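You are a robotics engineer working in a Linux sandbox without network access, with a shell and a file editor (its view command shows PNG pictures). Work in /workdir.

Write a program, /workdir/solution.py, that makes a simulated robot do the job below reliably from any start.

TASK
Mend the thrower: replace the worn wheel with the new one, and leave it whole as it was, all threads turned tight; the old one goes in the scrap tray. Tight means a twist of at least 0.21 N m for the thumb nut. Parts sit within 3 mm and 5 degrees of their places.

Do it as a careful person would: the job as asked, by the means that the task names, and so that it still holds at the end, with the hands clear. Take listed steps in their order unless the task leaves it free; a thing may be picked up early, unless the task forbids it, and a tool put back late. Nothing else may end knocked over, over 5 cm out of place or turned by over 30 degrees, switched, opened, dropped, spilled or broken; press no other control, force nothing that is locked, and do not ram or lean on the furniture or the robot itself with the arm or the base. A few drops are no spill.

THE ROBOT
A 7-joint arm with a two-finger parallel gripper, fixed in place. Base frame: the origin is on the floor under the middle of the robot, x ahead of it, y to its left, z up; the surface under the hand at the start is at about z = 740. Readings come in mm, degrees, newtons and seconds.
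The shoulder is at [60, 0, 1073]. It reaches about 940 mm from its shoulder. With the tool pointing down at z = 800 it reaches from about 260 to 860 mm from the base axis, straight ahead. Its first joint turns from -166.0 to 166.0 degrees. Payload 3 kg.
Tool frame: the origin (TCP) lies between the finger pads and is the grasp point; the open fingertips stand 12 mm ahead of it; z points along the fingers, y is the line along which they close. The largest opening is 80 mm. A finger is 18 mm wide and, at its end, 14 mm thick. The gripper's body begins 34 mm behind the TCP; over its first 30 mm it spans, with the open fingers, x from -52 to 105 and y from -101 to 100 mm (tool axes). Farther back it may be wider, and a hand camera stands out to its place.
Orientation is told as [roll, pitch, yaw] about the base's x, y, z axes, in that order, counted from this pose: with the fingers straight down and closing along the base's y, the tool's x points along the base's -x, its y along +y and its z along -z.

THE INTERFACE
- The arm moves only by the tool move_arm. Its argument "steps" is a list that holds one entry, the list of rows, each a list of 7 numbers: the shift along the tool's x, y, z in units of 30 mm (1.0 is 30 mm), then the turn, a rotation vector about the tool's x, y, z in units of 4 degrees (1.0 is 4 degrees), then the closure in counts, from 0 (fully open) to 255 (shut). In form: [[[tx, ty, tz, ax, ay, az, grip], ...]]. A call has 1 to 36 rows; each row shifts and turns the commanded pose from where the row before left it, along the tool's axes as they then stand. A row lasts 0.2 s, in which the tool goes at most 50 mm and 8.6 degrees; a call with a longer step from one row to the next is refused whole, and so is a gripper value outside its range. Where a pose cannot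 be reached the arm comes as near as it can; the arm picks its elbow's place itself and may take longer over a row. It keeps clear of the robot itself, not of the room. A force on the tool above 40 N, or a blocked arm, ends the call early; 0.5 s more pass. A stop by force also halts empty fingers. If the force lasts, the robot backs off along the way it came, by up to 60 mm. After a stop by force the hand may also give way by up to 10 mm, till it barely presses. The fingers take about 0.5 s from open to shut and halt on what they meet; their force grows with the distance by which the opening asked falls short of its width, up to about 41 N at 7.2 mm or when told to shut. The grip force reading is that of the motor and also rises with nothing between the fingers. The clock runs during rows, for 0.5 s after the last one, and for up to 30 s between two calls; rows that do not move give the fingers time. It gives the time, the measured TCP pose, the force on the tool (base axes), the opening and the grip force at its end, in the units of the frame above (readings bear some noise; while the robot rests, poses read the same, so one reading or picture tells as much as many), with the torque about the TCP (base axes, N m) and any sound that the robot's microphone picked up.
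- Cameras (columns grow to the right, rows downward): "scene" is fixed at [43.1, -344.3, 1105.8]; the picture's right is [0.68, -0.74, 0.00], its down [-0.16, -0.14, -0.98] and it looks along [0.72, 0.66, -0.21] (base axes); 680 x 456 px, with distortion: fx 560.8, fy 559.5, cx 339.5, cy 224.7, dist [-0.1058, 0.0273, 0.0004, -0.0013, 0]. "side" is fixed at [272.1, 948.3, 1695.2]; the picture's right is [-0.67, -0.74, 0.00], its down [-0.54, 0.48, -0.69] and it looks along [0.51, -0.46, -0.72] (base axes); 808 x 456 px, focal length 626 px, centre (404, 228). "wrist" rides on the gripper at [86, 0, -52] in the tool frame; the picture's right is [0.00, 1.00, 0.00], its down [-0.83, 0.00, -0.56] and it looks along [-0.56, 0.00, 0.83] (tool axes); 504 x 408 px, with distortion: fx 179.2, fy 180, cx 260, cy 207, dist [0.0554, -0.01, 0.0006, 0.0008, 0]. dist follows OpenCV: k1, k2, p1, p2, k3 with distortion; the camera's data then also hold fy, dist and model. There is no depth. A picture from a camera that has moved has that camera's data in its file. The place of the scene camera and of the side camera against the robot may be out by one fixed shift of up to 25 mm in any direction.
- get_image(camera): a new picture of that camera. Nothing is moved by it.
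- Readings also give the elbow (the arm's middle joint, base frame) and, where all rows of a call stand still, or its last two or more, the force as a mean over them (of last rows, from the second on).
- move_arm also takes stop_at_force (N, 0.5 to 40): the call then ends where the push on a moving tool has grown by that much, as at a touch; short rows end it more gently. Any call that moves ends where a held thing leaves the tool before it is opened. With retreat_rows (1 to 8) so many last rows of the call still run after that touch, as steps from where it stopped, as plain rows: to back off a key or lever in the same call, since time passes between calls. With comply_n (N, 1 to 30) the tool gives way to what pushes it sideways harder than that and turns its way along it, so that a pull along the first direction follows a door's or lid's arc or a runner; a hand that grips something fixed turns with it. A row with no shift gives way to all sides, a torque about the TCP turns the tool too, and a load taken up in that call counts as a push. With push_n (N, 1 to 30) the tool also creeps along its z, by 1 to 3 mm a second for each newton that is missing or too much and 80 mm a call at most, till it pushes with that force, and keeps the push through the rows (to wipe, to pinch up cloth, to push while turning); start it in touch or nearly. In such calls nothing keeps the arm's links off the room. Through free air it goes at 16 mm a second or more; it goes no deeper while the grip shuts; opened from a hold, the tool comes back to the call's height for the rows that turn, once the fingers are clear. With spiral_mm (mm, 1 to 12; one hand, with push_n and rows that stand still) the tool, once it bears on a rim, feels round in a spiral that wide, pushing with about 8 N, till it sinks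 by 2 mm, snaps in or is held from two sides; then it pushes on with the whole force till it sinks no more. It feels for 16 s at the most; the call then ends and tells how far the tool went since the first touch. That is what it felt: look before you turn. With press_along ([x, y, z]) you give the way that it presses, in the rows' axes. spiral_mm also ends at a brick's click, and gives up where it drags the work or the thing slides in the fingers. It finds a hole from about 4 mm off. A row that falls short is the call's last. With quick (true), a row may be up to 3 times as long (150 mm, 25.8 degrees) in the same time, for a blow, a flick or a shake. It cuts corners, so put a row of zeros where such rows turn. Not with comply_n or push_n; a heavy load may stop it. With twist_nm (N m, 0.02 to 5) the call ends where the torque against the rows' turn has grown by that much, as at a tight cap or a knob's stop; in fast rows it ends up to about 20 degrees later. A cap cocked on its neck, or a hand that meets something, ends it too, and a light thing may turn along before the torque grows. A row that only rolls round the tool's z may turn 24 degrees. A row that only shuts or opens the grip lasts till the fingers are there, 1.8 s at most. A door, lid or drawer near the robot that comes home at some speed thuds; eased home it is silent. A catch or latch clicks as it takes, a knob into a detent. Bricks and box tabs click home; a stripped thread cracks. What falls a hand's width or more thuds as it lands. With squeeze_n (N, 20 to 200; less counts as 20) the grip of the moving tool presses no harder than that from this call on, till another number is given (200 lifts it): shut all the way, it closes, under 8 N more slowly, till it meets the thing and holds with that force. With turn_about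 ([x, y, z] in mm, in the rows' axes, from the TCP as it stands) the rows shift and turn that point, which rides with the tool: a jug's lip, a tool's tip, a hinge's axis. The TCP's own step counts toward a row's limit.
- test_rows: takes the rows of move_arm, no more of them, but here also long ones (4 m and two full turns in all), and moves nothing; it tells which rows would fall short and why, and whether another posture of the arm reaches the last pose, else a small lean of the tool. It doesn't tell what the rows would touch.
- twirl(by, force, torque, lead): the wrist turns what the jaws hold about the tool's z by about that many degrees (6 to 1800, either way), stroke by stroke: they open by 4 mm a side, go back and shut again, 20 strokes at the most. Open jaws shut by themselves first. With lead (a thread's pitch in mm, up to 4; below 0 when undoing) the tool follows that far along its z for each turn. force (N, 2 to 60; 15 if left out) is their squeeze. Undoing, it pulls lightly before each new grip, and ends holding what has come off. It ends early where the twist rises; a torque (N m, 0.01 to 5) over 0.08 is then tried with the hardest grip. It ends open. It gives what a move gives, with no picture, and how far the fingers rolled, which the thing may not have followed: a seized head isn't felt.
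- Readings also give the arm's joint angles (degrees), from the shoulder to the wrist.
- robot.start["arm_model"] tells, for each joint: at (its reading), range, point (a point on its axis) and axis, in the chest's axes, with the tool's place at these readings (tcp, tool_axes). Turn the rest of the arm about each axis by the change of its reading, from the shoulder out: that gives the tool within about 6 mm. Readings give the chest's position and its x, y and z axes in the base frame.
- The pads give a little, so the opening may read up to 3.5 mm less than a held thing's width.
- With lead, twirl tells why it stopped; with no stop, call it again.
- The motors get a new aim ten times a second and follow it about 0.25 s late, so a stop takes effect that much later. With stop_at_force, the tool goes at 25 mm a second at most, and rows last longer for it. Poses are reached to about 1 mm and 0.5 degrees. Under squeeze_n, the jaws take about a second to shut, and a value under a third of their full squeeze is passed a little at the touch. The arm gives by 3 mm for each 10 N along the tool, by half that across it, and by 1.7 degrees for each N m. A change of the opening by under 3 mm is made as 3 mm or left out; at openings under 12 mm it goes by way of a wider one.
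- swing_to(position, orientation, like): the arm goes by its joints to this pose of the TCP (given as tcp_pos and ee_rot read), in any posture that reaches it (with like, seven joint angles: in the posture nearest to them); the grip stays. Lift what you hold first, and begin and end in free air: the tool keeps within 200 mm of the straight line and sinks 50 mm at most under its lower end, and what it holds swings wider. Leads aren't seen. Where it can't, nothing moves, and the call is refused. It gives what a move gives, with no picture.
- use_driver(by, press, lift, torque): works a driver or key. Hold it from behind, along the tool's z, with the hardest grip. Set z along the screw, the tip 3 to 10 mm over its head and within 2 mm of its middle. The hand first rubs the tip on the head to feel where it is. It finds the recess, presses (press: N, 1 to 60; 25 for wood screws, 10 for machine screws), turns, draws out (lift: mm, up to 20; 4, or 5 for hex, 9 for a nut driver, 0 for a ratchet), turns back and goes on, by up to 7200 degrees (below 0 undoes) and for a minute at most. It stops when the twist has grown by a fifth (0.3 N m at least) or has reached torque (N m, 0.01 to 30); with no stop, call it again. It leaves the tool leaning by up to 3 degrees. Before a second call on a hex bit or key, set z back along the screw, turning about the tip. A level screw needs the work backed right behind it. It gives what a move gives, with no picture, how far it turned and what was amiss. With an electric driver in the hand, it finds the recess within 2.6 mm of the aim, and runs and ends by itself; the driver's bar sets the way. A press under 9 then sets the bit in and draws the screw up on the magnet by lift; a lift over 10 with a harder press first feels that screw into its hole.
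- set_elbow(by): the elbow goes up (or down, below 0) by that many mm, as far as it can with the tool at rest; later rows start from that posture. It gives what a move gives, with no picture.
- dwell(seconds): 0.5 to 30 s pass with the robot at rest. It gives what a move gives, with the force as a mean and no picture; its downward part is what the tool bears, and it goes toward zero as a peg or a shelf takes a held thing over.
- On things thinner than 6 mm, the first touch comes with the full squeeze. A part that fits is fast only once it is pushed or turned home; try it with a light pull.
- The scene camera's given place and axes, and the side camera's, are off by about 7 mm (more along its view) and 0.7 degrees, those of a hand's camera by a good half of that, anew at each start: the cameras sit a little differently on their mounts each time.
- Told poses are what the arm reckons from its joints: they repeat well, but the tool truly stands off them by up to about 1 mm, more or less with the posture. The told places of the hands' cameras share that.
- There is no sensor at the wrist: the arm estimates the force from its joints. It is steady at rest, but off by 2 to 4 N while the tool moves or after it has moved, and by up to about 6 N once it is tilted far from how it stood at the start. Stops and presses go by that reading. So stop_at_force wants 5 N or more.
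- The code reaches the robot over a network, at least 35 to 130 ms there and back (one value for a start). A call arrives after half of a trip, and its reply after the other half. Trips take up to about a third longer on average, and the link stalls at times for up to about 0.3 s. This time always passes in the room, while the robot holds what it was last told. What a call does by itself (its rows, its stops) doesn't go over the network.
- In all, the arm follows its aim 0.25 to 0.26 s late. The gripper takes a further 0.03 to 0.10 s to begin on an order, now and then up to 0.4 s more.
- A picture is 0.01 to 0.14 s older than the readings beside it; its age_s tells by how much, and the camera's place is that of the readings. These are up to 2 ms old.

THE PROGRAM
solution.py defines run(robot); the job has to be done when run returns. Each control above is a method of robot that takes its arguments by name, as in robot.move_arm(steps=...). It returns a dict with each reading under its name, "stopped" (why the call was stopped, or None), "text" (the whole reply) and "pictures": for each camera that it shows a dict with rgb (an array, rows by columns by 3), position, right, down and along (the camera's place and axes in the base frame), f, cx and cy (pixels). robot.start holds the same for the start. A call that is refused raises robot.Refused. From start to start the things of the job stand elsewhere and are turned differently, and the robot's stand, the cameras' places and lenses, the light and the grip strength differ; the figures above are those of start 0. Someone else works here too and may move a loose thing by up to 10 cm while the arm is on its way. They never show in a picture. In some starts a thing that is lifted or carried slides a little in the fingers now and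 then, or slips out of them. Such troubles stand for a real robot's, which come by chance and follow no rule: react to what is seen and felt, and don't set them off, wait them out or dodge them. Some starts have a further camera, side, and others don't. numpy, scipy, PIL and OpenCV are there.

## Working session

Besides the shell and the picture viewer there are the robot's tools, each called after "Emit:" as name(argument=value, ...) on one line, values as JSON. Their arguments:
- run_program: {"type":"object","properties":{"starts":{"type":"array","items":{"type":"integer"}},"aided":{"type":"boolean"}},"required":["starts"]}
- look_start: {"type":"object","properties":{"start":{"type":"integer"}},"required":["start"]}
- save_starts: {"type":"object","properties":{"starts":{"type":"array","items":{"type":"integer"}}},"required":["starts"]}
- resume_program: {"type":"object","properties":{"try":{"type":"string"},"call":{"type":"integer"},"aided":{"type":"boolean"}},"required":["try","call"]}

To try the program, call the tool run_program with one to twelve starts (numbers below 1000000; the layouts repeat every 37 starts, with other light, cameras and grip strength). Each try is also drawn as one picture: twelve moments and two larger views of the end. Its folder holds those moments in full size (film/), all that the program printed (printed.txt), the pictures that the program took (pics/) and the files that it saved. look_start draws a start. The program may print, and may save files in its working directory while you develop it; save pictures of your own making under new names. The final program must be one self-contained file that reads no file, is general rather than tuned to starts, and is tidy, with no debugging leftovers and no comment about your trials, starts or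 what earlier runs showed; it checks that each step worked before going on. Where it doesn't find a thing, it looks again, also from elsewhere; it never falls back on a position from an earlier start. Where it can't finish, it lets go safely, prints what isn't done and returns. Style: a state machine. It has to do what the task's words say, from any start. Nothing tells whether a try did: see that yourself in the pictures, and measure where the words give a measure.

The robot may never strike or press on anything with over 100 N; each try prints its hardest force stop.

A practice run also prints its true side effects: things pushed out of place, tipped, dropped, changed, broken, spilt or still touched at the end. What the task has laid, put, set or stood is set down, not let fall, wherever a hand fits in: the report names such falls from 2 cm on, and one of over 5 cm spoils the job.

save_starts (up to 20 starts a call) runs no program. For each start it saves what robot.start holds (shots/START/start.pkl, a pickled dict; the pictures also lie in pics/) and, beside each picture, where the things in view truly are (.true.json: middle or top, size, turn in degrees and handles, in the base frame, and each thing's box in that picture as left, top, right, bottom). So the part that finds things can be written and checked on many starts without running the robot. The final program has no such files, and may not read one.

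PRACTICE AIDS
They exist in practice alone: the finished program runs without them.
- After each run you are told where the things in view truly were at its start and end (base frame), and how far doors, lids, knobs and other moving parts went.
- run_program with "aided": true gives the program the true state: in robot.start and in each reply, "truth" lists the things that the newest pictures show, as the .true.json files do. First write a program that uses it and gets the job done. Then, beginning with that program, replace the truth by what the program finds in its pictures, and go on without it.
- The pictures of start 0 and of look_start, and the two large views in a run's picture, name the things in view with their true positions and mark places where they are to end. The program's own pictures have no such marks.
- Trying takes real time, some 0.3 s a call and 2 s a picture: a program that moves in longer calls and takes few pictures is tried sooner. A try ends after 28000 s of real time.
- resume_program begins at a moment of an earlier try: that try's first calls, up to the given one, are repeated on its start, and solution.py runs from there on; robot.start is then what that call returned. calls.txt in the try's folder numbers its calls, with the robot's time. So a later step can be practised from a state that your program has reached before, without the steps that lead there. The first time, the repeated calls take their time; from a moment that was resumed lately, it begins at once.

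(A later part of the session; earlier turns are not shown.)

```bash
cd /workdir/dev; ls; wc -l p?_*.py; cat build.sh; cat drops.py; cat p1_arm.py
```

```text
base.py
build.sh
collect.py
core_solution.py
data
dbg.py
drops.py
dv.py
e1.py
e10.py
e2.py
e3.py
e4.py
e5.py
e6.py
e7.py
e8.py
e9.py
elb.py
ext.py
fk.py
harness.py
lg.sh
mont.py
ortho.py
p1_arm.py
p1_old.py
p2_parts.py
p3_vision.py
p4_table.py
p5_job.py
pick.py
pv.py
slides.py
snap
t1.py
t10.py
t11.py
t2.py
t3.py
t4.py
t5.py
t6.py
t7.py
t8.py
t9.py
tail.py
v1
x1.py
zoom.py
  301 p1_arm.py
  134 p1_old.py
  129 p2_parts.py
  346 p3_vision.py
  131 p4_table.py
  864 p5_job.py
 1905 total
#!/bin/bash
# usage: build.sh [final | TRY CALL]
cd /workdir/dev
cat p1_arm.py p2_parts.py p3_vision.py p4_table.py p5_job.py > core_solution.py
if [ "$1" = final ]; then cp core_solution.py ../solution.py
else (cat core_solution.py harness.py; if [ -n "$1" ]; then echo "REPLAY,UPTO='$1',$2"; else echo "REPLAY,UPTO=None,0"; fi; cat drops.py tail.py) > ../solution.py; fi
python -m py_compile ../solution.py && rm -rf ../__pycache__
SEED=0
DROPS={5:[('cap',1,120)],7:[('nut',1,80),('spacer',1,120)],8:[('hood',1,160)],9:[('worn',1,130),('new',1,250)],11:[('nut',2,200),('cap',2,200)],12:[('hood',2,330)]}
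"""Mend the ball thrower: swap the worn wheel for the new one and close it up again.

Lengths are in mm, angles in degrees, forces in N. A "yaw" of the hand is its turn about the
vertical; a "lean" tips it about the closing line of the fingers so that its camera rises;
a "bank" tips that line itself.
"""
from contextlib import suppress
from dataclasses import dataclass, replace
from enum import Enum
from functools import cached_property

import cv2
import numpy as np
from scipy import ndimage
from scipy.optimize import least_squares, minimize
from scipy.spatial.transform import Rotation


class Trouble(Exception):
    """A step did not work; the state machine decides what follows."""


class Missing(Trouble):
    """A thing cannot be found, or cannot be taken where it lies."""


# ---------------------------------------------------------------------------- geometry
UP = np.array([0.0, 0.0, 1.0])
TOOL_DOWN = np.diag([-1.0, 1.0, -1.0])


def turn_z(angle):
    return Rotation.from_euler("z", angle, degrees=True).as_matrix()


def turn_by(vector):
    return Rotation.from_rotvec(vector, degrees=True).as_matrix()


def attitude(yaw, lean=0.0, bank=0.0):
    """The tool's axes, as columns."""
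    return Rotation.from_euler("xyz", [bank, lean, yaw], degrees=True).as_matrix() @ TOOL_DOWN


def unit(vector):
    return vector / np.linalg.norm(vector)


def heading(vector):
    return float(np.degrees(np.arctan2(vector[1], vector[0])))


def wrap(angle, period=360.0):
    return (angle + period / 2) % period - period / 2


def at_height(point, z):
    return np.array([point[0], point[1], z], float)


def apart(a, b):
    """Distance between two points as seen from above."""
    return float(np.hypot(a[0] - b[0], a[1] - b[1]))


def ring(radius, z=0.0, count=32):
    angles = np.linspace(0, 2 * np.pi, count, endpoint=False)
    return np.stack([radius * np.cos(angles), radius * np.sin(angles), np.full(count, z)], 1)


@dataclass
class Pose:
    place: np.ndarray
    axes: np.ndarray

    def at(self, local):
        return self.place + np.asarray(local, float) @ self.axes.T

    def local(self, points):
        return (np.asarray(points, float) - self.place) @ self.axes

    def angle_to(self, other):
        return float(np.degrees(Rotation.from_matrix(self.axes.T @ other.axes).magnitude()))

    @property
    def yaw(self):
        return heading(self.axes[:, 0])

    @property
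    def tilt(self):
        return float(np.degrees(np.arccos(np.clip(self.axes[2, 2], -1, 1))))


# ---------------------------------------------------------------------------- the arm
TABLE_ABOUT = 740.0
FINGER_TIP = 12.0            # the fingertips stand this far ahead of the TCP
CAMERA_OUT = 86.0            # and the camera this far to its side
WIDE_OPEN = 80.0
FULL_SQUEEZE = 200
TOUCH, BUMP = 7.0, 12.0      # growth of force that counts as a touch, and as something in the way
HAND_BOXES = [(-52, 36, 102, -34), (36, 106, 50, -34)]   # body and camera: x from, x to, half width, front
LEAN_RANGE = (-25, 50)       # with more lean, one of them meets the table before the fingers do
UPPER_ARM, FOREARM, FOREARM_KINK = 326.6, 392.8, 12.1
WRIST_BACK, WRIST_SIDE = 207.0, 88.0     # from the TCP to the centre of the wrist
WRIST_RADIUS, WRIST_PLATE = 62.0, 100.0  # the wrist's bulk, and how far it goes on to one side
WRIST_REACH = (215.0, 708.0)             # the wrist is kept at such distances from the shoulder
ROLL_RANGE = (-100.0, 215.0)             # what the last joint allows, with some help from the elbow


def finger_depth(lean):
    """How far below the TCP the fingers end."""
    return FINGER_TIP * np.cos(np.radians(lean)) + 9 * abs(np.sin(np.radians(lean)))


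class Arm:
    """Moves the tool through poses given in the base frame and keeps the last readings."""

    def __init__(self, robot):
        self.robot = robot
        start = robot.start
        self.shoulder = np.add(start["chest position"], start["arm_model"]["point"][1])
        self.gap = WIDE_OPEN
        self.sounds = ""
        self._read(start)
        self.aim, self.aim_axes = self.pos.copy(), self.axes.copy()

    def _read(self, reply):
        self.pos = np.array(reply["tcp_pos"], float)
        self.axes = attitude(*reply["ee_rot"][::-1])
        self.opening = reply["opening"]
        self.twist = reply["moment"][2]
        self.stopped, _, sequel = (reply["stopped"] or "").partition(";")
        self.keeps_line = "row's line" in sequel
        self.sounds += str(reply.get("heard", ""))

    # ------------------------------------------------------------------------ its shape
    def bearing(self, point):
        return heading(point - self.shoulder)

    def angles(self, point, axes):
        """Yaw, lean and bank, the yaw counted so that it lies in the last joint's range."""
        bank, lean, yaw = Rotation.from_matrix(axes @ TOOL_DOWN).as_euler("xyz", degrees=True)
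        middle = self.bearing(point) + np.mean(ROLL_RANGE)
        return np.array([middle + wrap(yaw - middle), lean, bank])

    @property
    def yaw(self):
        return self.angles(self.aim, self.aim_axes)[0]

    def wrist(self, point, axes):
        """With the elbow up: the centre of the wrist, the axis about which it bends, and its bend."""
        along = axes[:, 2]
        flange = point - WRIST_BACK * along
        left = side = unit(np.cross(UP, flange - self.shoulder))
        for _ in range(3):
            centre = flange - WRIST_SIDE * unit(np.cross(along, side))
            length = np.linalg.norm(centre - self.shoulder)
            dip = np.arccos(min((length ** 2 + FOREARM ** 2 - UPPER_ARM ** 2) / (2 * length * FOREARM), 1))
            forearm = turn_by(left * (np.degrees(dip) + FOREARM_KINK)) @ (centre - self.shoulder) / length
            side = np.cross(forearm, along) + 0.1 * left
            side = unit(side - along * (side @ along)) * np.sign(side @ left)
        return centre, side, np.degrees(np.arctan2(np.cross(forearm, along) @ side, forearm @ along))

    def stretch(self, point, axes):
        return np.linalg.norm(self.wrist(point, axes)[0] - self.shoulder)

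    def reaches(self, point, axes):
        centre, side, bend = self.wrist(point, axes)
        roll = -np.degrees(np.arctan2(side @ axes[:, 0], side @ axes[:, 1]))
        return bool(WRIST_REACH[0] <= np.linalg.norm(centre - self.shoulder) <= WRIST_REACH[1]
                    and abs(wrap(roll - np.mean(ROLL_RANGE))) <= np.ptp(ROLL_RANGE) / 2
                    and (bend > 8 or axes[2, 2] < -0.99)
                    and centre[2] + min(WRIST_PLATE * side[2], 0) > TABLE_ABOUT + WRIST_RADIUS + 10)

    def within_reach(self, point, axes):
        """The point, drawn towards the robot as far as the arm's length demands."""
        inward = -turn_z(self.bearing(point))[:, 0]
        for _ in range(100):
            if self.stretch(point, axes) <= WRIST_REACH[1] + 4:
                break
            point = point + 4 * inward
        return point

    def clearance(self, obstacles, point, axes, gap, inner=0.0):
        """How far hand and wrist stay from obstacles at a pose; below zero where they meet them.
        The fingers need the room from a gap down to an inner one."""
        x, y, z = Pose(point, axes).local(obstacles).T
        y = np.abs(y)
        beyond = [np.max([low - x, x - high, y - half, z - front], 0) for low, high, half, front in HAND_BOXES]
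        outer = gap / 2 + 15 + 0.45 * np.maximum(-z, 0)
        beyond.append(np.max([np.abs(x) - 10, inner / 2 - y, y - outer, z - FINGER_TIP], 0))
        centre, side, _ = self.wrist(point, axes)
        on_axis = centre + np.clip((obstacles - centre) @ side, 0, WRIST_PLATE)[:, None] * side
        return float(np.min(beyond + [np.linalg.norm(obstacles - on_axis, axis=1) - WRIST_RADIUS], initial=100.0))

    # ------------------------------------------------------------------------ its moves
    def follow(self, poses, **options):
        """Runs rows through each (position, axes, gap). Returns whether the last one was reached."""
        rows, ends = [], []
        pos, axes = self.aim, self.aim_axes
        for goal, goal_axes, gap in poses:
            turn = Rotation.from_matrix(axes.T @ goal_axes).as_rotvec(degrees=True)
            shift = goal - pos
            only_rolls = np.linalg.norm(shift) + np.linalg.norm(turn[:2]) < 1e-6
            count = int(max(np.linalg.norm(turn) / (23.9 if only_rolls else 8.5), np.linalg.norm(shift) / 49)) + 1
            for _ in range(count):
                row = np.r_[axes.T @ shift / count / 30, turn / count / 4, 255 * (1 - gap / WIDE_OPEN)]
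                rows.append([round(float(value), 7) for value in row])
                pos, axes = pos + shift / count, axes @ turn_by(turn / count)
                ends.append((pos, axes, gap))
        for first in range(0, len(rows), 36):
            origin = self.aim
            self._read(self.robot.move_arm(steps=[rows[first:first + 36]], **options))
            self.aim, self.aim_axes, self.gap = ends[first:first + 36][-1]
            if self.keeps_line:
                line = (self.aim - origin) / max(np.linalg.norm(self.aim - origin), 1e-6)
                self.aim = origin + line * ((self.pos - origin) @ line)
            elif self.stopped or "push_n" in options:
                self.aim, self.aim_axes = self.pos.copy(), self.axes.copy()
            if self.stopped:
                return False
        return True

    def run(self, poses, **options):
        """Like follow, for a way on which nothing should stop the hand."""
        if not self.follow(poses, **options):
            raise Trouble(f"the arm was {self.stopped}")

    def glide(self, poses):
        """Like run, through free air. The known aim is drawn towards the readings, so it cannot drift."""
        self.run(poses + poses[-1:])
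        lag = Rotation.from_matrix(self.aim_axes.T @ self.axes).as_rotvec(degrees=True)
        if np.linalg.norm(self.pos - self.aim) > 15 or np.linalg.norm(lag) > 5:
            raise Trouble("the arm fell short of its goal")
        self.aim = self.aim + 0.3 * (self.pos - self.aim)
        self.aim_axes = self.aim_axes @ turn_by(0.3 * lag)

    def line(self, start, goal, step, axes=None, gap=None):
        """Poses along a straight line, in an attitude that stays."""
        axes, gap = self.aim_axes if axes is None else axes, self.gap if gap is None else gap
        count = int(np.linalg.norm(goal - start) / step) + 1
        return [(start + (goal - start) * k / count, axes, gap) for k in range(1, count + 1)]

    def sweep(self, point, first, last, lean, gap):
        """Poses that turn the hand about the vertical through a point, from one yaw to another."""
        count = int(abs(last - first) / (8.4 if lean else 23.8)) + 1
        return [(point, attitude(yaw, lean), gap) for yaw in np.linspace(first, last, count + 1)[1:]]

    def travel(self, goal, axes, height, gap=None):
        """Up to a height, across, and gently down to the goal. Steep leans are kept for the ends."""
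        gap = self.gap if gap is None else gap
        start, end = at_height(self.aim, max(self.aim[2], height)), at_height(goal, max(goal[2], height))
        poses = self.line(self.aim, start, 30) if start[2] > self.aim[2] + 1 else []
        poses += poses[-1:]
        first, last = self.angles(self.aim, self.aim_axes), self.angles(goal, axes)
        eased = [angles * (1, -8 < angles[1] < 32, 1) for angles in (first, last)]
        stops = np.hstack([[start, start, end, end], [first, *eased, last]])
        for here, there in zip(stops, stops[1:]):
            count = int(np.ceil(max(np.linalg.norm((there - here)[:3]) / 35, np.linalg.norm((there - here)[3:]) / 8.3)))
            for stop in np.linspace(here, there, count + 1)[1:]:
                poses.append((self.within_reach(stop[:3], attitude(*stop[3:])), attitude(*stop[3:]), gap))
        self.glide(poses or [(end, axes, gap)])
        if end[2] > goal[2] + 1:
            self.approach(goal)

    def rise(self, by, step=8):
        self.run(self.line(self.aim, self.aim + by * UP, step))

    def creep(self, goal, step=2.5, force=TOUCH):
        """Goes slowly along a straight line. Returns whether a touch stopped the hand."""
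        if self.follow(self.line(self.aim, goal, step), stop_at_force=force):
            return False
        if "force" not in self.stopped:
            raise Trouble(f"the arm was {self.stopped}")
        return True

    def approach(self, goal, short=2.5, force=BUMP):
        """Goes carefully along a straight line on which nothing should be in the way."""
        for _ in range(2):
            if not self.creep(goal, 5, force) or np.linalg.norm(self.pos - goal) < short:
                return
        raise Trouble("something is in the hand's way")

    def touch_down(self, expected, beyond=8.0):
        """Lowers the hand until it bears on something. Returns how far above the expected height."""
        for _ in range(4):
            before = self.pos[2]
            touched = self.creep(at_height(self.aim, expected - beyond))
            if not touched or not expected + 2 < self.pos[2] < before - 1:
                break
        return self.pos[2] - expected

    def set_gap(self, gap):
        self.run([(self.aim, self.aim_axes, gap)], squeeze_n=FULL_SQUEEZE)

    def feel_for_hole(self):
        """Pushes straight down and circles. Returns whether what is held has found its pin."""
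        axes = self.aim_axes
        self.follow([(self.aim, axes, self.gap)] * 3, push_n=8, spiral_mm=4,
                    press_along=[float(value) for value in -axes[2]])
        return "sank" in self.stopped
```

```bash
cd /workdir/dev; cat p2_*.py
```

```text
# ---------------------------------------------------------------------------- the thrower
# Its own frame has the origin in the middle of the hood's top, x towards the back, y to the left.
HOOD_HALF = np.array([82.0, 102.1])
HOOD_TOP = 115.0             # above the table, when it is on the thrower
HOOD_HEIGHT = 72.0
HANDLE = np.array([-14.0, 0.0, 14.0])                   # where it is held
HANDLE_WIDTH = 15.0
BALL_HOLE = (40.0, 0.0, 35.0, 35.0)                     # middle and half axes
PAW = [(-62.85, 0.0, 8.2, 9.15), (-45.5, 5.55, 5.8, 4.2), (-45.5, -5.55, 5.8, 4.2),
       (-53.75, 13.5, 4.9, 3.9), (-53.75, -13.5, 4.9, 3.9)]
STUDS = [(56.0, -72.0), (56.0, 72.0)]
SHAFTS = [(-25.0, -57.0), (-25.0, 57.0)]
TRAY_HALF, TRAY_FLOOR, TRAY_RIM = np.array([67.0, 57.0]), 4.0, 30.0
PITCH, THREAD_LENGTH = 1.0, 6.0
TIGHT = 0.21                 # N m


def spaced(low, high):
    return np.linspace(low, high, int((high - low) / 4) + 2)


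def block(middle, half, low, high):
    """A solid is a cloud of points on its surface; this one is a box."""
    lines = spaced(-half[0], half[0]), spaced(-half[1], half[1]), spaced(low, high)
    grid = np.stack(np.meshgrid(*lines, indexing="ij"), -1)
    skin = np.ones(grid.shape[:3], bool)
    skin[1:-1, 1:-1, :-1] = False
    return grid[skin] + (*middle, 0)


def drum(middle, radius, low, high):
    rings = [(radius, z) for z in spaced(low, high)] + [(r, z) for r in spaced(0, radius) for z in (low, high)]
    return np.vstack([ring(r, z, int(1.6 * r) + 6) for r, z in rings]) + (*middle, 0)


BASE_SOLIDS = [block((0, 0), HOOD_HALF, -HOOD_TOP, -HOOD_HEIGHT),
               *[block((0, y), (12, 14), -HOOD_TOP, 6 - HOOD_TOP) for y in (-116, 116)],             # feet
               *[block((0, y), (76, 2.5), -HOOD_HEIGHT, 5 - HOOD_HEIGHT) for y in (-18.5, 18.5)],    # rails
               *[drum(xy, 7, -HOOD_HEIGHT, 8) for xy in STUDS],
               *[drum(xy, *size) for xy in SHAFTS for size in ((4, -60, -13), (11, -HOOD_HEIGHT, -60))]]
HOOD_SOLIDS = [block((0, 0), HOOD_HALF, -HOOD_HEIGHT, 0), block(HANDLE[:2], (9, 36), 0, 24),
               drum(BALL_HOLE[:2], BALL_HOLE[2], 0, 4)]
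TRAY_SOLIDS = [block((0, 0), TRAY_HALF, 0, TRAY_FLOOR),
               *[block(side * TRAY_HALF, np.where(side, 3, TRAY_HALF), 0, TRAY_RIM)
                 for side in np.array([(1, 0), (-1, 0), (0, 1), (0, -1)])]]

# Colours as log ratios (red/green, green/blue), counted from those of the table's wood.
# Grey and dark are the hue of white at less brightness.
WOOD, WHITE, BLUE, RED, ORANGE, BRASS, GREEN, LIME, GREY, DARK = range(10)
HUES = np.array([(0.0, 0.0), (-0.35, -0.28), (-0.85, -0.55), (0.6, -0.24),
                 (0.33, 0.45), (-0.03, 0.62), (-0.72, -0.05), (-0.5, 0.5)], np.float32)


@dataclass(frozen=True)
class Part:
    """A kind of round part. Heights count from its foot."""
    name: str
    colours: tuple
    drums: tuple             # radius, bottom and top of each cylinder of its shape, the widest last
    width: float             # the opening that it reads when held
    grip: float              # height at which it is held when upright
    seat: float              # height of its foot in the thrower's frame
    pin: float               # how far its pin or stud stands above that seat
    stances: tuple = (0, 90)  # tilts in which it can lie; without 180, both its ends are alike
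    hub: float = 0.0         # radius of a white middle

    @property
    def radius(self):
        return self.drums[-1][0]

    @property
    def height(self):
        return self.drums[-1][2]

    @cached_property
    def rims(self):
        return np.array([np.vstack([ring(radius, z) for z in heights]) for radius, *heights in self.drums])

    @cached_property
    def solid(self):
        return np.vstack([drum((0, 0), *size) for size in self.drums])

    def resting(self, place, axes):
        """Its pose on a level, with its middle over a place on that level."""
        foot = place - self.height / 2 * axes[:, 2]
        return Pose(at_height(foot, place[2] - (self.rims @ axes[2]).min()), axes)

    def ground(self, pose):
        """The place under its middle, level with its lowest point."""
        return at_height(pose.at(self.height / 2 * UP), pose.at(self.rims)[..., 2].min())


NUT = Part("thumb nut", (DARK,), ((8.0, 0.0, 9.0), (14.5, 9.0, 24.0)), 28.5, 17.0, 0.0, 10.0, (0, 54, 90, 180))
CAP = Part("shaft cap", (DARK,), ((9.5, 0.0, 14.0),), 18.1, 13.5, -23.0, 10.0, (0, 90, 180))
SPACER = Part("spacer", (BRASS, ORANGE), ((12.0, 0.0, 9.0),), 23.0, 13.0, -32.0, 19.0)
NEW_WHEEL = Part("new wheel", (ORANGE,), ((28.0, 0.0, 28.0),), 55.6, 22.0, -60.0, 47.0, hub=18.0)
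WORN_WHEEL = replace(NEW_WHEEL, name="worn wheel", colours=(GREY, DARK))


class Where(Enum):
    SEATED = "on its seat in the thrower"
    TIGHT = "turned tight"
    HELD = "in the hand"
    PARKED = "upright on the table, with room round it"
    SCRAPPED = "in the scrap tray"
    ASTRAY = "found somewhere else"
    LOST = "not where it should be"


@dataclass(eq=False)
class Thing:
    """One part, with its seat and its last known pose; while it is held, that is in the tool's frame."""
    part: Part
    home: np.ndarray
    pose: Pose
    where: Where = Where.SEATED
    width: float = 0.0       # across it, the way it is held
    undone: float = 0.0      # how far a nut has been turned up its thread

    @classmethod
    def seated(cls, part, thrower, xy):
        home = thrower.at((*xy, part.seat))
        return cls(part, home, Pose(home, np.eye(3)))

    @property
    def ground(self):
        return self.part.ground(self.pose)
```

```bash
cd /workdir/dev; cat p3_vision.py
```

```text
# ---------------------------------------------------------------------------- seeing
GOOD_MATCH = 0.68             # of a part's outline with its pixels
MOUNT_DOUBT = np.array([8.0, 8.0, 8.0, 2.0, 2.0, 2.0])


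class View:
    """A picture with its camera. The mount is the camera's error, a shift and a turn; for the
    hand's camera the tool's pose and its opening tell what the hand covers."""

    def __init__(self, picture, mount=(0.0,) * 6, tool=None, gap=WIDE_OPEN):
        self.rgb = picture["rgb"].astype(np.float32)
        self.lens = np.array([[picture["f"], 0, picture["cx"]],
                              [0, picture.get("fy", picture["f"]), picture["cy"]], [0, 0, 1]])
        self.distortion = np.array(picture.get("dist", np.zeros(5)), float)
        axes = np.array([picture["right"], picture["down"], picture["along"]]).T
        self.told = Pose(np.array(picture["position"], float), Rotation.from_matrix(axes).as_matrix())
        self.remount(mount)
        self.tool = tool
        self.colours = self._classify()
        self.covered = self._hand(gap) if tool else np.zeros(self.colours.shape, bool)

    def remount(self, mount):
        self.camera = Pose(self.told.at(mount[:3]), self.told.axes @ turn_by(mount[3:]))

    def _classify(self):
        """The colour class of each pixel. The wood is the commonest of the warm hues."""
        logs = np.log(cv2.GaussianBlur(self.rgb, (0, 0), 0.7) + 10)
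        hue = logs[..., :2] - logs[..., 1:]
        light = logs.mean(2)
        wood = (np.median(hue[-20:].reshape(-1, 2), 0) if self.tool else 0) - HUES[WHITE]
        wood_light = np.median(light)
        for spread in (0.2, 0.12, 0.08):
            near = np.linalg.norm(hue - wood, axis=2) < spread
            if near.sum() > 2000:
                wood, wood_light = np.median(hue[near], 0), np.median(light[near])
        colours = np.linalg.norm((hue - wood)[:, :, None] - HUES, axis=3).argmin(2)
        shade = np.select([light < wood_light - 0.12, light < wood_light + 0.27], [DARK, GREY], WHITE)
        return np.where(colours == WHITE, shade, colours)

    def _hand(self, gap):
        covered = np.zeros(self.colours.shape, bool)
        covered[int(self.project(self.tool.at((20, 0, -34)))[1]):] = True
        for side in (1, -1):
            corners = [(x, side * (gap / 2 + y), z) for x in (-12, 12)
                       for y, z in ((-2, 14), (18, 14), (-4, -36), (38, -36))]
            covered |= filled_hull(self.project(self.tool.at(corners)), covered.shape)
        return covered

    def project(self, points):
        seen = self.camera.local(points)
        x, y = np.moveaxis(seen[..., :2] / np.maximum(seen[..., 2:], 1e-3), -1, 0)
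        k1, k2, p1, p2 = self.distortion[:4]
        r2 = np.minimum(x * x + y * y, 4.5)
        gain = 1 + k1 * r2 + k2 * r2 * r2
        bent = np.stack([x * gain + 2 * p1 * x * y + p2 * (r2 + 2 * x * x),
                         y * gain + p1 * (r2 + 2 * y * y) + 2 * p2 * x * y], -1)
        return np.clip(bent * np.diag(self.lens)[:2] + self.lens[:2, 2], -3000, 3000)

    def on_level(self, pixel, z):
        """Where the ray through a pixel meets a level plane."""
        flat = cv2.undistortPoints(np.array([[pixel]], float), self.lens, self.distortion).ravel()
        ray = self.camera.axes @ np.r_[flat, 1.0]
        return self.camera.place + ray * (z - self.camera.place[2]) / min(ray[2], -0.05)

    def sample(self, layer, points):
        """A layer's values where points show; NaN outside the picture."""
        return sample(layer, self.project(points))

    def mask(self, *colours):
        return np.isin(self.colours, colours) & ~self.covered

    def outline(self, solid):
        """The pixels that a solid covers."""
        return filled_hull(self.project(solid), self.colours.shape)

    def share(self, colours, points):
        """The part of these points that shows one of these colours."""
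        return float(np.nan_to_num(self.sample(self.mask(*colours), points)).mean())


def sample(layer, pixels):
    return ndimage.map_coordinates(np.asarray(layer, np.float32), [pixels[..., 1], pixels[..., 0]], order=1, cval=np.nan)


def level_grid(centre, half, step):
    """Points on a level square, indexed by x, then y."""
    line = np.arange(-half, half + step / 2, step)
    x, y = np.meshgrid(line, line, indexing="ij")
    return centre + np.stack([x, y, 0 * x], -1)


def filled_hull(pixels, shape):
    """The mask of all pixels within the convex hull of some points of a picture."""
    corners = cv2.convexHull(np.float32(pixels))[:, 0].astype(float)
    low, high = np.clip([corners.min(0), corners.max(0) + 1], 0, shape[::-1]).astype(int)
    rows, columns = np.mgrid[low[1]:high[1], low[0]:high[0]]
    inside = np.ones(rows.shape, bool)
    for (x, y), (next_x, next_y) in zip(corners, np.roll(corners, -1, 0)):
        inside &= (next_x - x) * (rows - y) >= (next_y - y) * (columns - x)
    mask = np.zeros(shape, bool)
    mask[low[1]:high[1], low[0]:high[0]] = inside
    return mask


def blobs(mask, least):
    """The connected regions of a mask, each filled to its convex hull, largest first."""
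    borders = cv2.findContours(mask.astype(np.uint8), cv2.RETR_LIST, cv2.CHAIN_APPROX_SIMPLE)[0]
    outer = sorted((border for border in borders if cv2.contourArea(border, True) <= -least), key=cv2.contourArea)
    return [filled_hull(border[:, 0], mask.shape) for border in outer[::-1][:20]]


def middle_of(mask):
    return np.array([columns.mean(), rows.mean()])


def blue_spot(view, z):
    """Roughly where the largest blue thing is, or None."""
    found = blobs(ndimage.binary_opening(view.mask(BLUE), iterations=2), 500)
    return view.on_level(middle_of(found[0]), z) if found else None


def hood_pattern(local):
    """What points in the plane of the hood's top count for it when they are blue."""
    outside = (np.abs(local[..., :2]) - HOOD_HALF).max(-1)
    pattern = np.select([outside < 0, outside < 12], [1.0, -1.0])
    pattern[(np.abs(local[..., :2] - HANDLE[:2]) < (12, 38)).all(-1)] = 0.0
    for (x, y, rx, ry), weight in [(BALL_HOLE, -0.5)] + [(mark, -5.0) for mark in PAW]:
        pattern[np.hypot((local[..., 0] - x) / rx, (local[..., 1] - y) / ry) < 1] = weight
    return np.float32(pattern)


def match_hood(view, near):
    """The level pose, near a point and at its height, in which the hood's pattern fits best; or None."""
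    step, half = 3.0, 141.0
    grid = level_grid(near, 2.2 * half, step)
    blue = np.nan_to_num(view.sample(view.mask(BLUE), grid) * 2 - 1)
    best_score, best = 0.0, None
    for yaw in range(0, 360, 4):
        pattern = hood_pattern(level_grid(np.zeros(3), half, step) @ turn_z(yaw))
        scores = cv2.matchTemplate(blue, pattern, cv2.TM_CCORR) / np.abs(pattern).sum()
        if scores.max() > best_score:
            best_score, edge = scores.max(), len(pattern) // 2
            row, column = np.unravel_index(scores.argmax(), scores.shape)
            best = Pose(grid[row + edge, column + edge], turn_z(yaw))
    return best if best_score > 0.4 else None


def climb(score, count, step):
    """The best score near zero in so many values, and the values that give it."""
    simplex = np.vstack([np.zeros(count), step * np.eye(count)])
    result = minimize(lambda values: -score(values), simplex[0], method="Nelder-Mead",
                      options={"initial_simplex": simplex, "xatol": step / 30, "fatol": 0.002})
    return -result.fun, result.x


def tip_hood(view, guesses):
    """The pose in which the hood's pattern fits best, however tilted, starting from some guesses."""
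    points = level_grid(np.zeros(3), 120, 3.0).reshape(-1, 3)
    pattern = hood_pattern(points)
    points, pattern = points[pattern != 0], pattern[pattern != 0]
    blue = np.float32(np.where(view.covered, np.nan, ndimage.gaussian_filter(view.mask(BLUE) * 2.0 - 1, 1.5)))

    def moved(pose, values):
        return Pose(pose.at(values[:3]), pose.axes @ turn_by(0.7 * values[3:]))

    def score(pose):
        votes = view.sample(blue, pose.at(points)) * pattern
        return np.nansum(votes) / (np.abs(pattern)[~np.isnan(votes)].sum() + 100)

    poses = [moved(guess, climb(lambda values: score(moved(guess, values)), 6, 10)[1]) for guess in guesses]
    return max(poses, key=score)


def hood_edges():
    """Points on the edges of the hood's blue top, the ways out of the blue, and which are walls."""
    points, outward, walls = [], [], []
    along = np.linspace(-1, 1, 34)[1:-1, None]
    for side in np.array([(1, 0, 0), (-1, 0, 0), (0, 1, 0), (0, -1, 0)], float):
        points.append((side + along * np.cross(UP, side)) * np.r_[HOOD_HALF, 0])
        outward.append(np.tile(side, (len(along), 1)))
        walls += [True] * len(along)
    for x, y, rx, ry in [BALL_HOLE] + PAW:
        circle = ring(1.0, count=int(rx) + 6)
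        points.append(circle * (rx, ry, 0) + (x, y, 0))
        outward.append(-circle)
        walls += [rx > 20] * len(circle)
    return np.vstack(points), np.vstack(outward), np.array(walls)


def find_hood_edges(view, pose, reach):
    """For each edge point, where the blue ends within some pixels of it, and the way across."""
    points, outward, walls = hood_edges()
    points, outward = pose.at(points), outward @ pose.axes.T
    pixels = view.project(points)
    tangent = view.project(points + 0.5 * np.cross(pose.axes[:, 2], outward)) - pixels
    across = tangent[:, ::-1] * (-1, 1) / (np.linalg.norm(tangent, axis=1, keepdims=True) + 1e-9)
    across *= np.sign(((view.project(points + 0.5 * outward) - pixels) * across).sum(1, keepdims=True))
    steps = np.arange(-reach - 1, reach + 1.01, 0.25)
    blueness = np.where(view.covered, np.nan, view.rgb[..., 2] - view.rgb[..., 0])
    profile = sample(blueness, pixels[:, None] + steps[:, None] * across[:, None])
    fall = -4 * ndimage.gaussian_filter1d(np.nan_to_num(profile), 2.5, axis=1, order=1, mode="nearest")
    peak = fall[:, 4:-4].argmax(1) + 4
    before, top, after = (fall[np.arange(len(peak)), peak + k] for k in (-1, 0, 1))
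    offset = steps[peak] + np.clip((before - after) / (8 * np.minimum(before - 2 * top + after, -1e-6)), -1, 1)
    hides_wall = ((view.camera.place - points) * outward).sum(1) < 0
    good = ~np.isnan(profile).any(1) & (top > 12) & (top >= before) & (top >= after)
    good &= np.where(walls, hides_wall, reach < 5)
    return good, (pixels + offset[:, None] * across)[good], across[good]


def fit_hood(views, pose, doubt, mount=None):
    """The hood's exact pose from its edges, or None. Doubt is how far each of the pose's shifts
    and turns may be off. With a mount given, the camera's error is fitted too and left in it."""
    points = hood_edges()[0]
    values = np.zeros(6) if mount is None else np.r_[np.zeros(6), mount / MOUNT_DOUBT]

    def apply(values):
        if mount is not None:
            mount[:] = values[6:] * MOUNT_DOUBT
            for view in views:
                view.remount(mount)
        change = values[:6] * doubt
        return Pose(pose.place + change[:3], turn_by(change[3:]) @ pose.axes)

    def misses(values, edges):
        placed = apply(values).at(points)
        return np.concatenate([((view.project(placed[good]) - found) * across).sum(1)
                               for view, (good, found, across) in zip(views, edges)])

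    def costs(values, edges, scale):
        miss = misses(values, edges) / scale
        return np.r_[scale * np.sign(miss) * np.sqrt(np.log1p(miss ** 2)), values]

    for reach in (16, 8, 4, 2, 2):
        edges = [find_hood_edges(view, apply(values), reach) for view in views]
        values = least_squares(costs, values, args=(edges, max(0.4, reach / 6))).x
    return apply(values) if (np.abs(misses(values, edges)) < 0.8).sum() >= 60 * len(views) else None


def measure_hood(view, guesses):
    """The hood's exact pose in one view, however it lies; or None."""
    return fit_hood([view], tip_hood(view, guesses), (10,) * 6) if guesses else None


class Patch:
    """The piece of a view round a place where a part may lie, seen head-on. What the hand or
    any of some solids cover counts neither for the part nor against it."""
    HALF = 50

    def __init__(self, view, part, place, solids):
        sight = place + part.height / 2 * UP - view.camera.place
        right = unit(np.cross(view.camera.axes[:, 1], sight))
        self.eye = Pose(view.camera.place, np.column_stack([right, np.cross(unit(sight), right), unit(sight)]))
        step = (1.5 * part.radius + 22) / self.HALF
        self.part, self.zoom = part, np.linalg.norm(sight) / step
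        points = self.eye.at(step * level_grid(self.zoom * UP, self.HALF, 1.0))
        hidden = self.draw([solid[solid[:, 2] > place[2] + 3] for solid in solids if solid[:, 2].max() > place[2] + 3])
        self.shown = (view.sample(~view.covered, points) > 0.5) & ~ndimage.binary_dilation(hidden, iterations=2)
        coloured = view.sample(view.mask(*part.colours), points) > 0.5
        if part.colours == (DARK,):          # the blur of the picture eats into dark things
            coloured = ndimage.binary_dilation(coloured)
        self.coloured = ndimage.gaussian_filter(np.float32(coloured), 0.7)
        self.border = cv2.getStructuringElement(cv2.MORPH_ELLIPSE, (2 * round(0.35 * part.radius / step) + 1,) * 2)

    def draw(self, solids):
        mask = np.zeros((2 * self.HALF + 1,) * 2, np.uint8)
        for solid in solids:
            seen = self.eye.local(solid)
            pixels = np.clip(seen[:, 1::-1] * self.zoom / np.maximum(seen[:, 2:], 5) + self.HALF, -4000, 4000)
            cv2.fillConvexPoly(mask, cv2.convexHull(np.int32(16 * pixels)), 1, shift=4)
        return mask

    def compare(self, pose):
        """The area on which picture and part agree for a pose, and the area that either claims."""
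        part = self.part
        inside = self.draw(pose.at(part.rims))
        around = cv2.dilate(inside, self.border) > inside
        if part.hub:
            height = pose.local(self.eye.place)[2]
            inside &= ~self.draw([pose.at(ring(part.hub + 2.5, z)) for z in (0, part.height)
                                  if (height - z) * (z - part.height / 2) > 0])
        shown = (inside > 0) & self.shown
        claimed = 0.85 * shown.sum() + 0.15 * inside.sum() + self.coloured[around & self.shown].sum()
        return self.coloured[shown].sum(), claimed + 1


def fit_part(patches, place, axes, freedom):
    """How well a part matches some patches, from 0 to 1, and in which pose. It starts resting on a
    place; with a freedom of 2 it may shift, with 3 turn too, with 6 also rise and tip."""
    def pose_at(values):
        x, y, turn, lift, *tip = np.r_[values, np.zeros(6 - freedom)]
        turned = turn_z(5 * turn) @ axes @ turn_by((3 * tip[0], 3 * tip[1], 0))
        return patches[0].part.resting(place + (x, y, lift), turned)

    def match(values):
        return np.divide(*np.sum([patch.compare(pose_at(values)) for patch in patches], 0))

    best, values = climb(match, freedom, 4)
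    return best, pose_at(values)


def fit_stance(patches, place, turns=6):
    """The best fit of a part in any of the stances in which it can lie on a level."""
    part = patches[0].part
    fits = [fit_part(patches, place, turn_z(turn) @ turn_by((0, tilt, 0)), 3 if tilt % 180 else 2)
            for tilt in part.stances for turn in np.linspace(0, 360, turns if tilt % 180 else 1, endpoint=False)]
    return sorted(fits, key=lambda fit: -fit[0])


def fit_anyhow(patches, place):
    """The best fit of a part that may also lean on something or hang on a pin."""
    fits = fit_stance(patches, place)
    free = [fit_part(patches, patches[0].part.ground(pose), pose.axes, 6) for _, pose in fits[:4]]
    return max([fits[0]] + [(match - 0.04, pose) for match, pose in free], key=lambda fit: fit[0])


def find_tray(view, z):
    """The pose of the red tray (x along its length) on a level, or None."""
    for blob in blobs(ndimage.binary_closing(view.mask(RED), iterations=2), 300):
        grid = level_grid(view.on_level(middle_of(blob), z + TRAY_RIM), 130, 2)
        inside = (view.sample(blob, grid) > 0.5) & (view.sample(blob, grid - 0.8 * TRAY_RIM * UP) > 0.5)
        if inside.any():
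            middle, size, angle = cv2.minAreaRect(np.float32(grid[inside][:, :2]))
            if np.abs(np.array(sorted(size, reverse=True)) - 2 * TRAY_HALF).max() < 15:
                return Pose(at_height(middle, z), turn_z(angle + 90 * (size[1] > size[0])))
    return None


def find_hub(view, top):
    """The middle of a wheel's white hub near a place on its top, and the yaw of a corner of its
    hexagonal bore; or None."""
    grid = level_grid(top, 30, 0.25)
    offsets = (grid - top)[..., :2]
    white = np.nan_to_num(view.sample(view.rgb[..., 2], grid))
    bright = np.percentile(white[np.linalg.norm(offsets, axis=2) < NEW_WHEEL.hub - 4], 70)
    for blob in blobs(white > 0.65 * bright, 4000):
        middle = offsets[blob].mean(0)
        if np.linalg.norm(middle) < 10 and abs(np.sqrt(blob.sum() / np.pi) / 4 - NEW_WHEEL.hub) < 2:
            dark = np.clip(0.85 - white / bright, 0, 0.6) * (np.linalg.norm(offsets - middle, axis=2) < 6.5)
            spokes = (offsets - np.average(offsets, (0, 1), dark[..., None] * np.ones(2) + 1e-9)) @ (1, 1j)
            corner = np.angle((dark * (np.abs(spokes) > 2.5) * np.exp(6j * np.angle(spokes))).sum(), deg=True) / 6
            return top + np.r_[middle, 0], corner
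    return None
```

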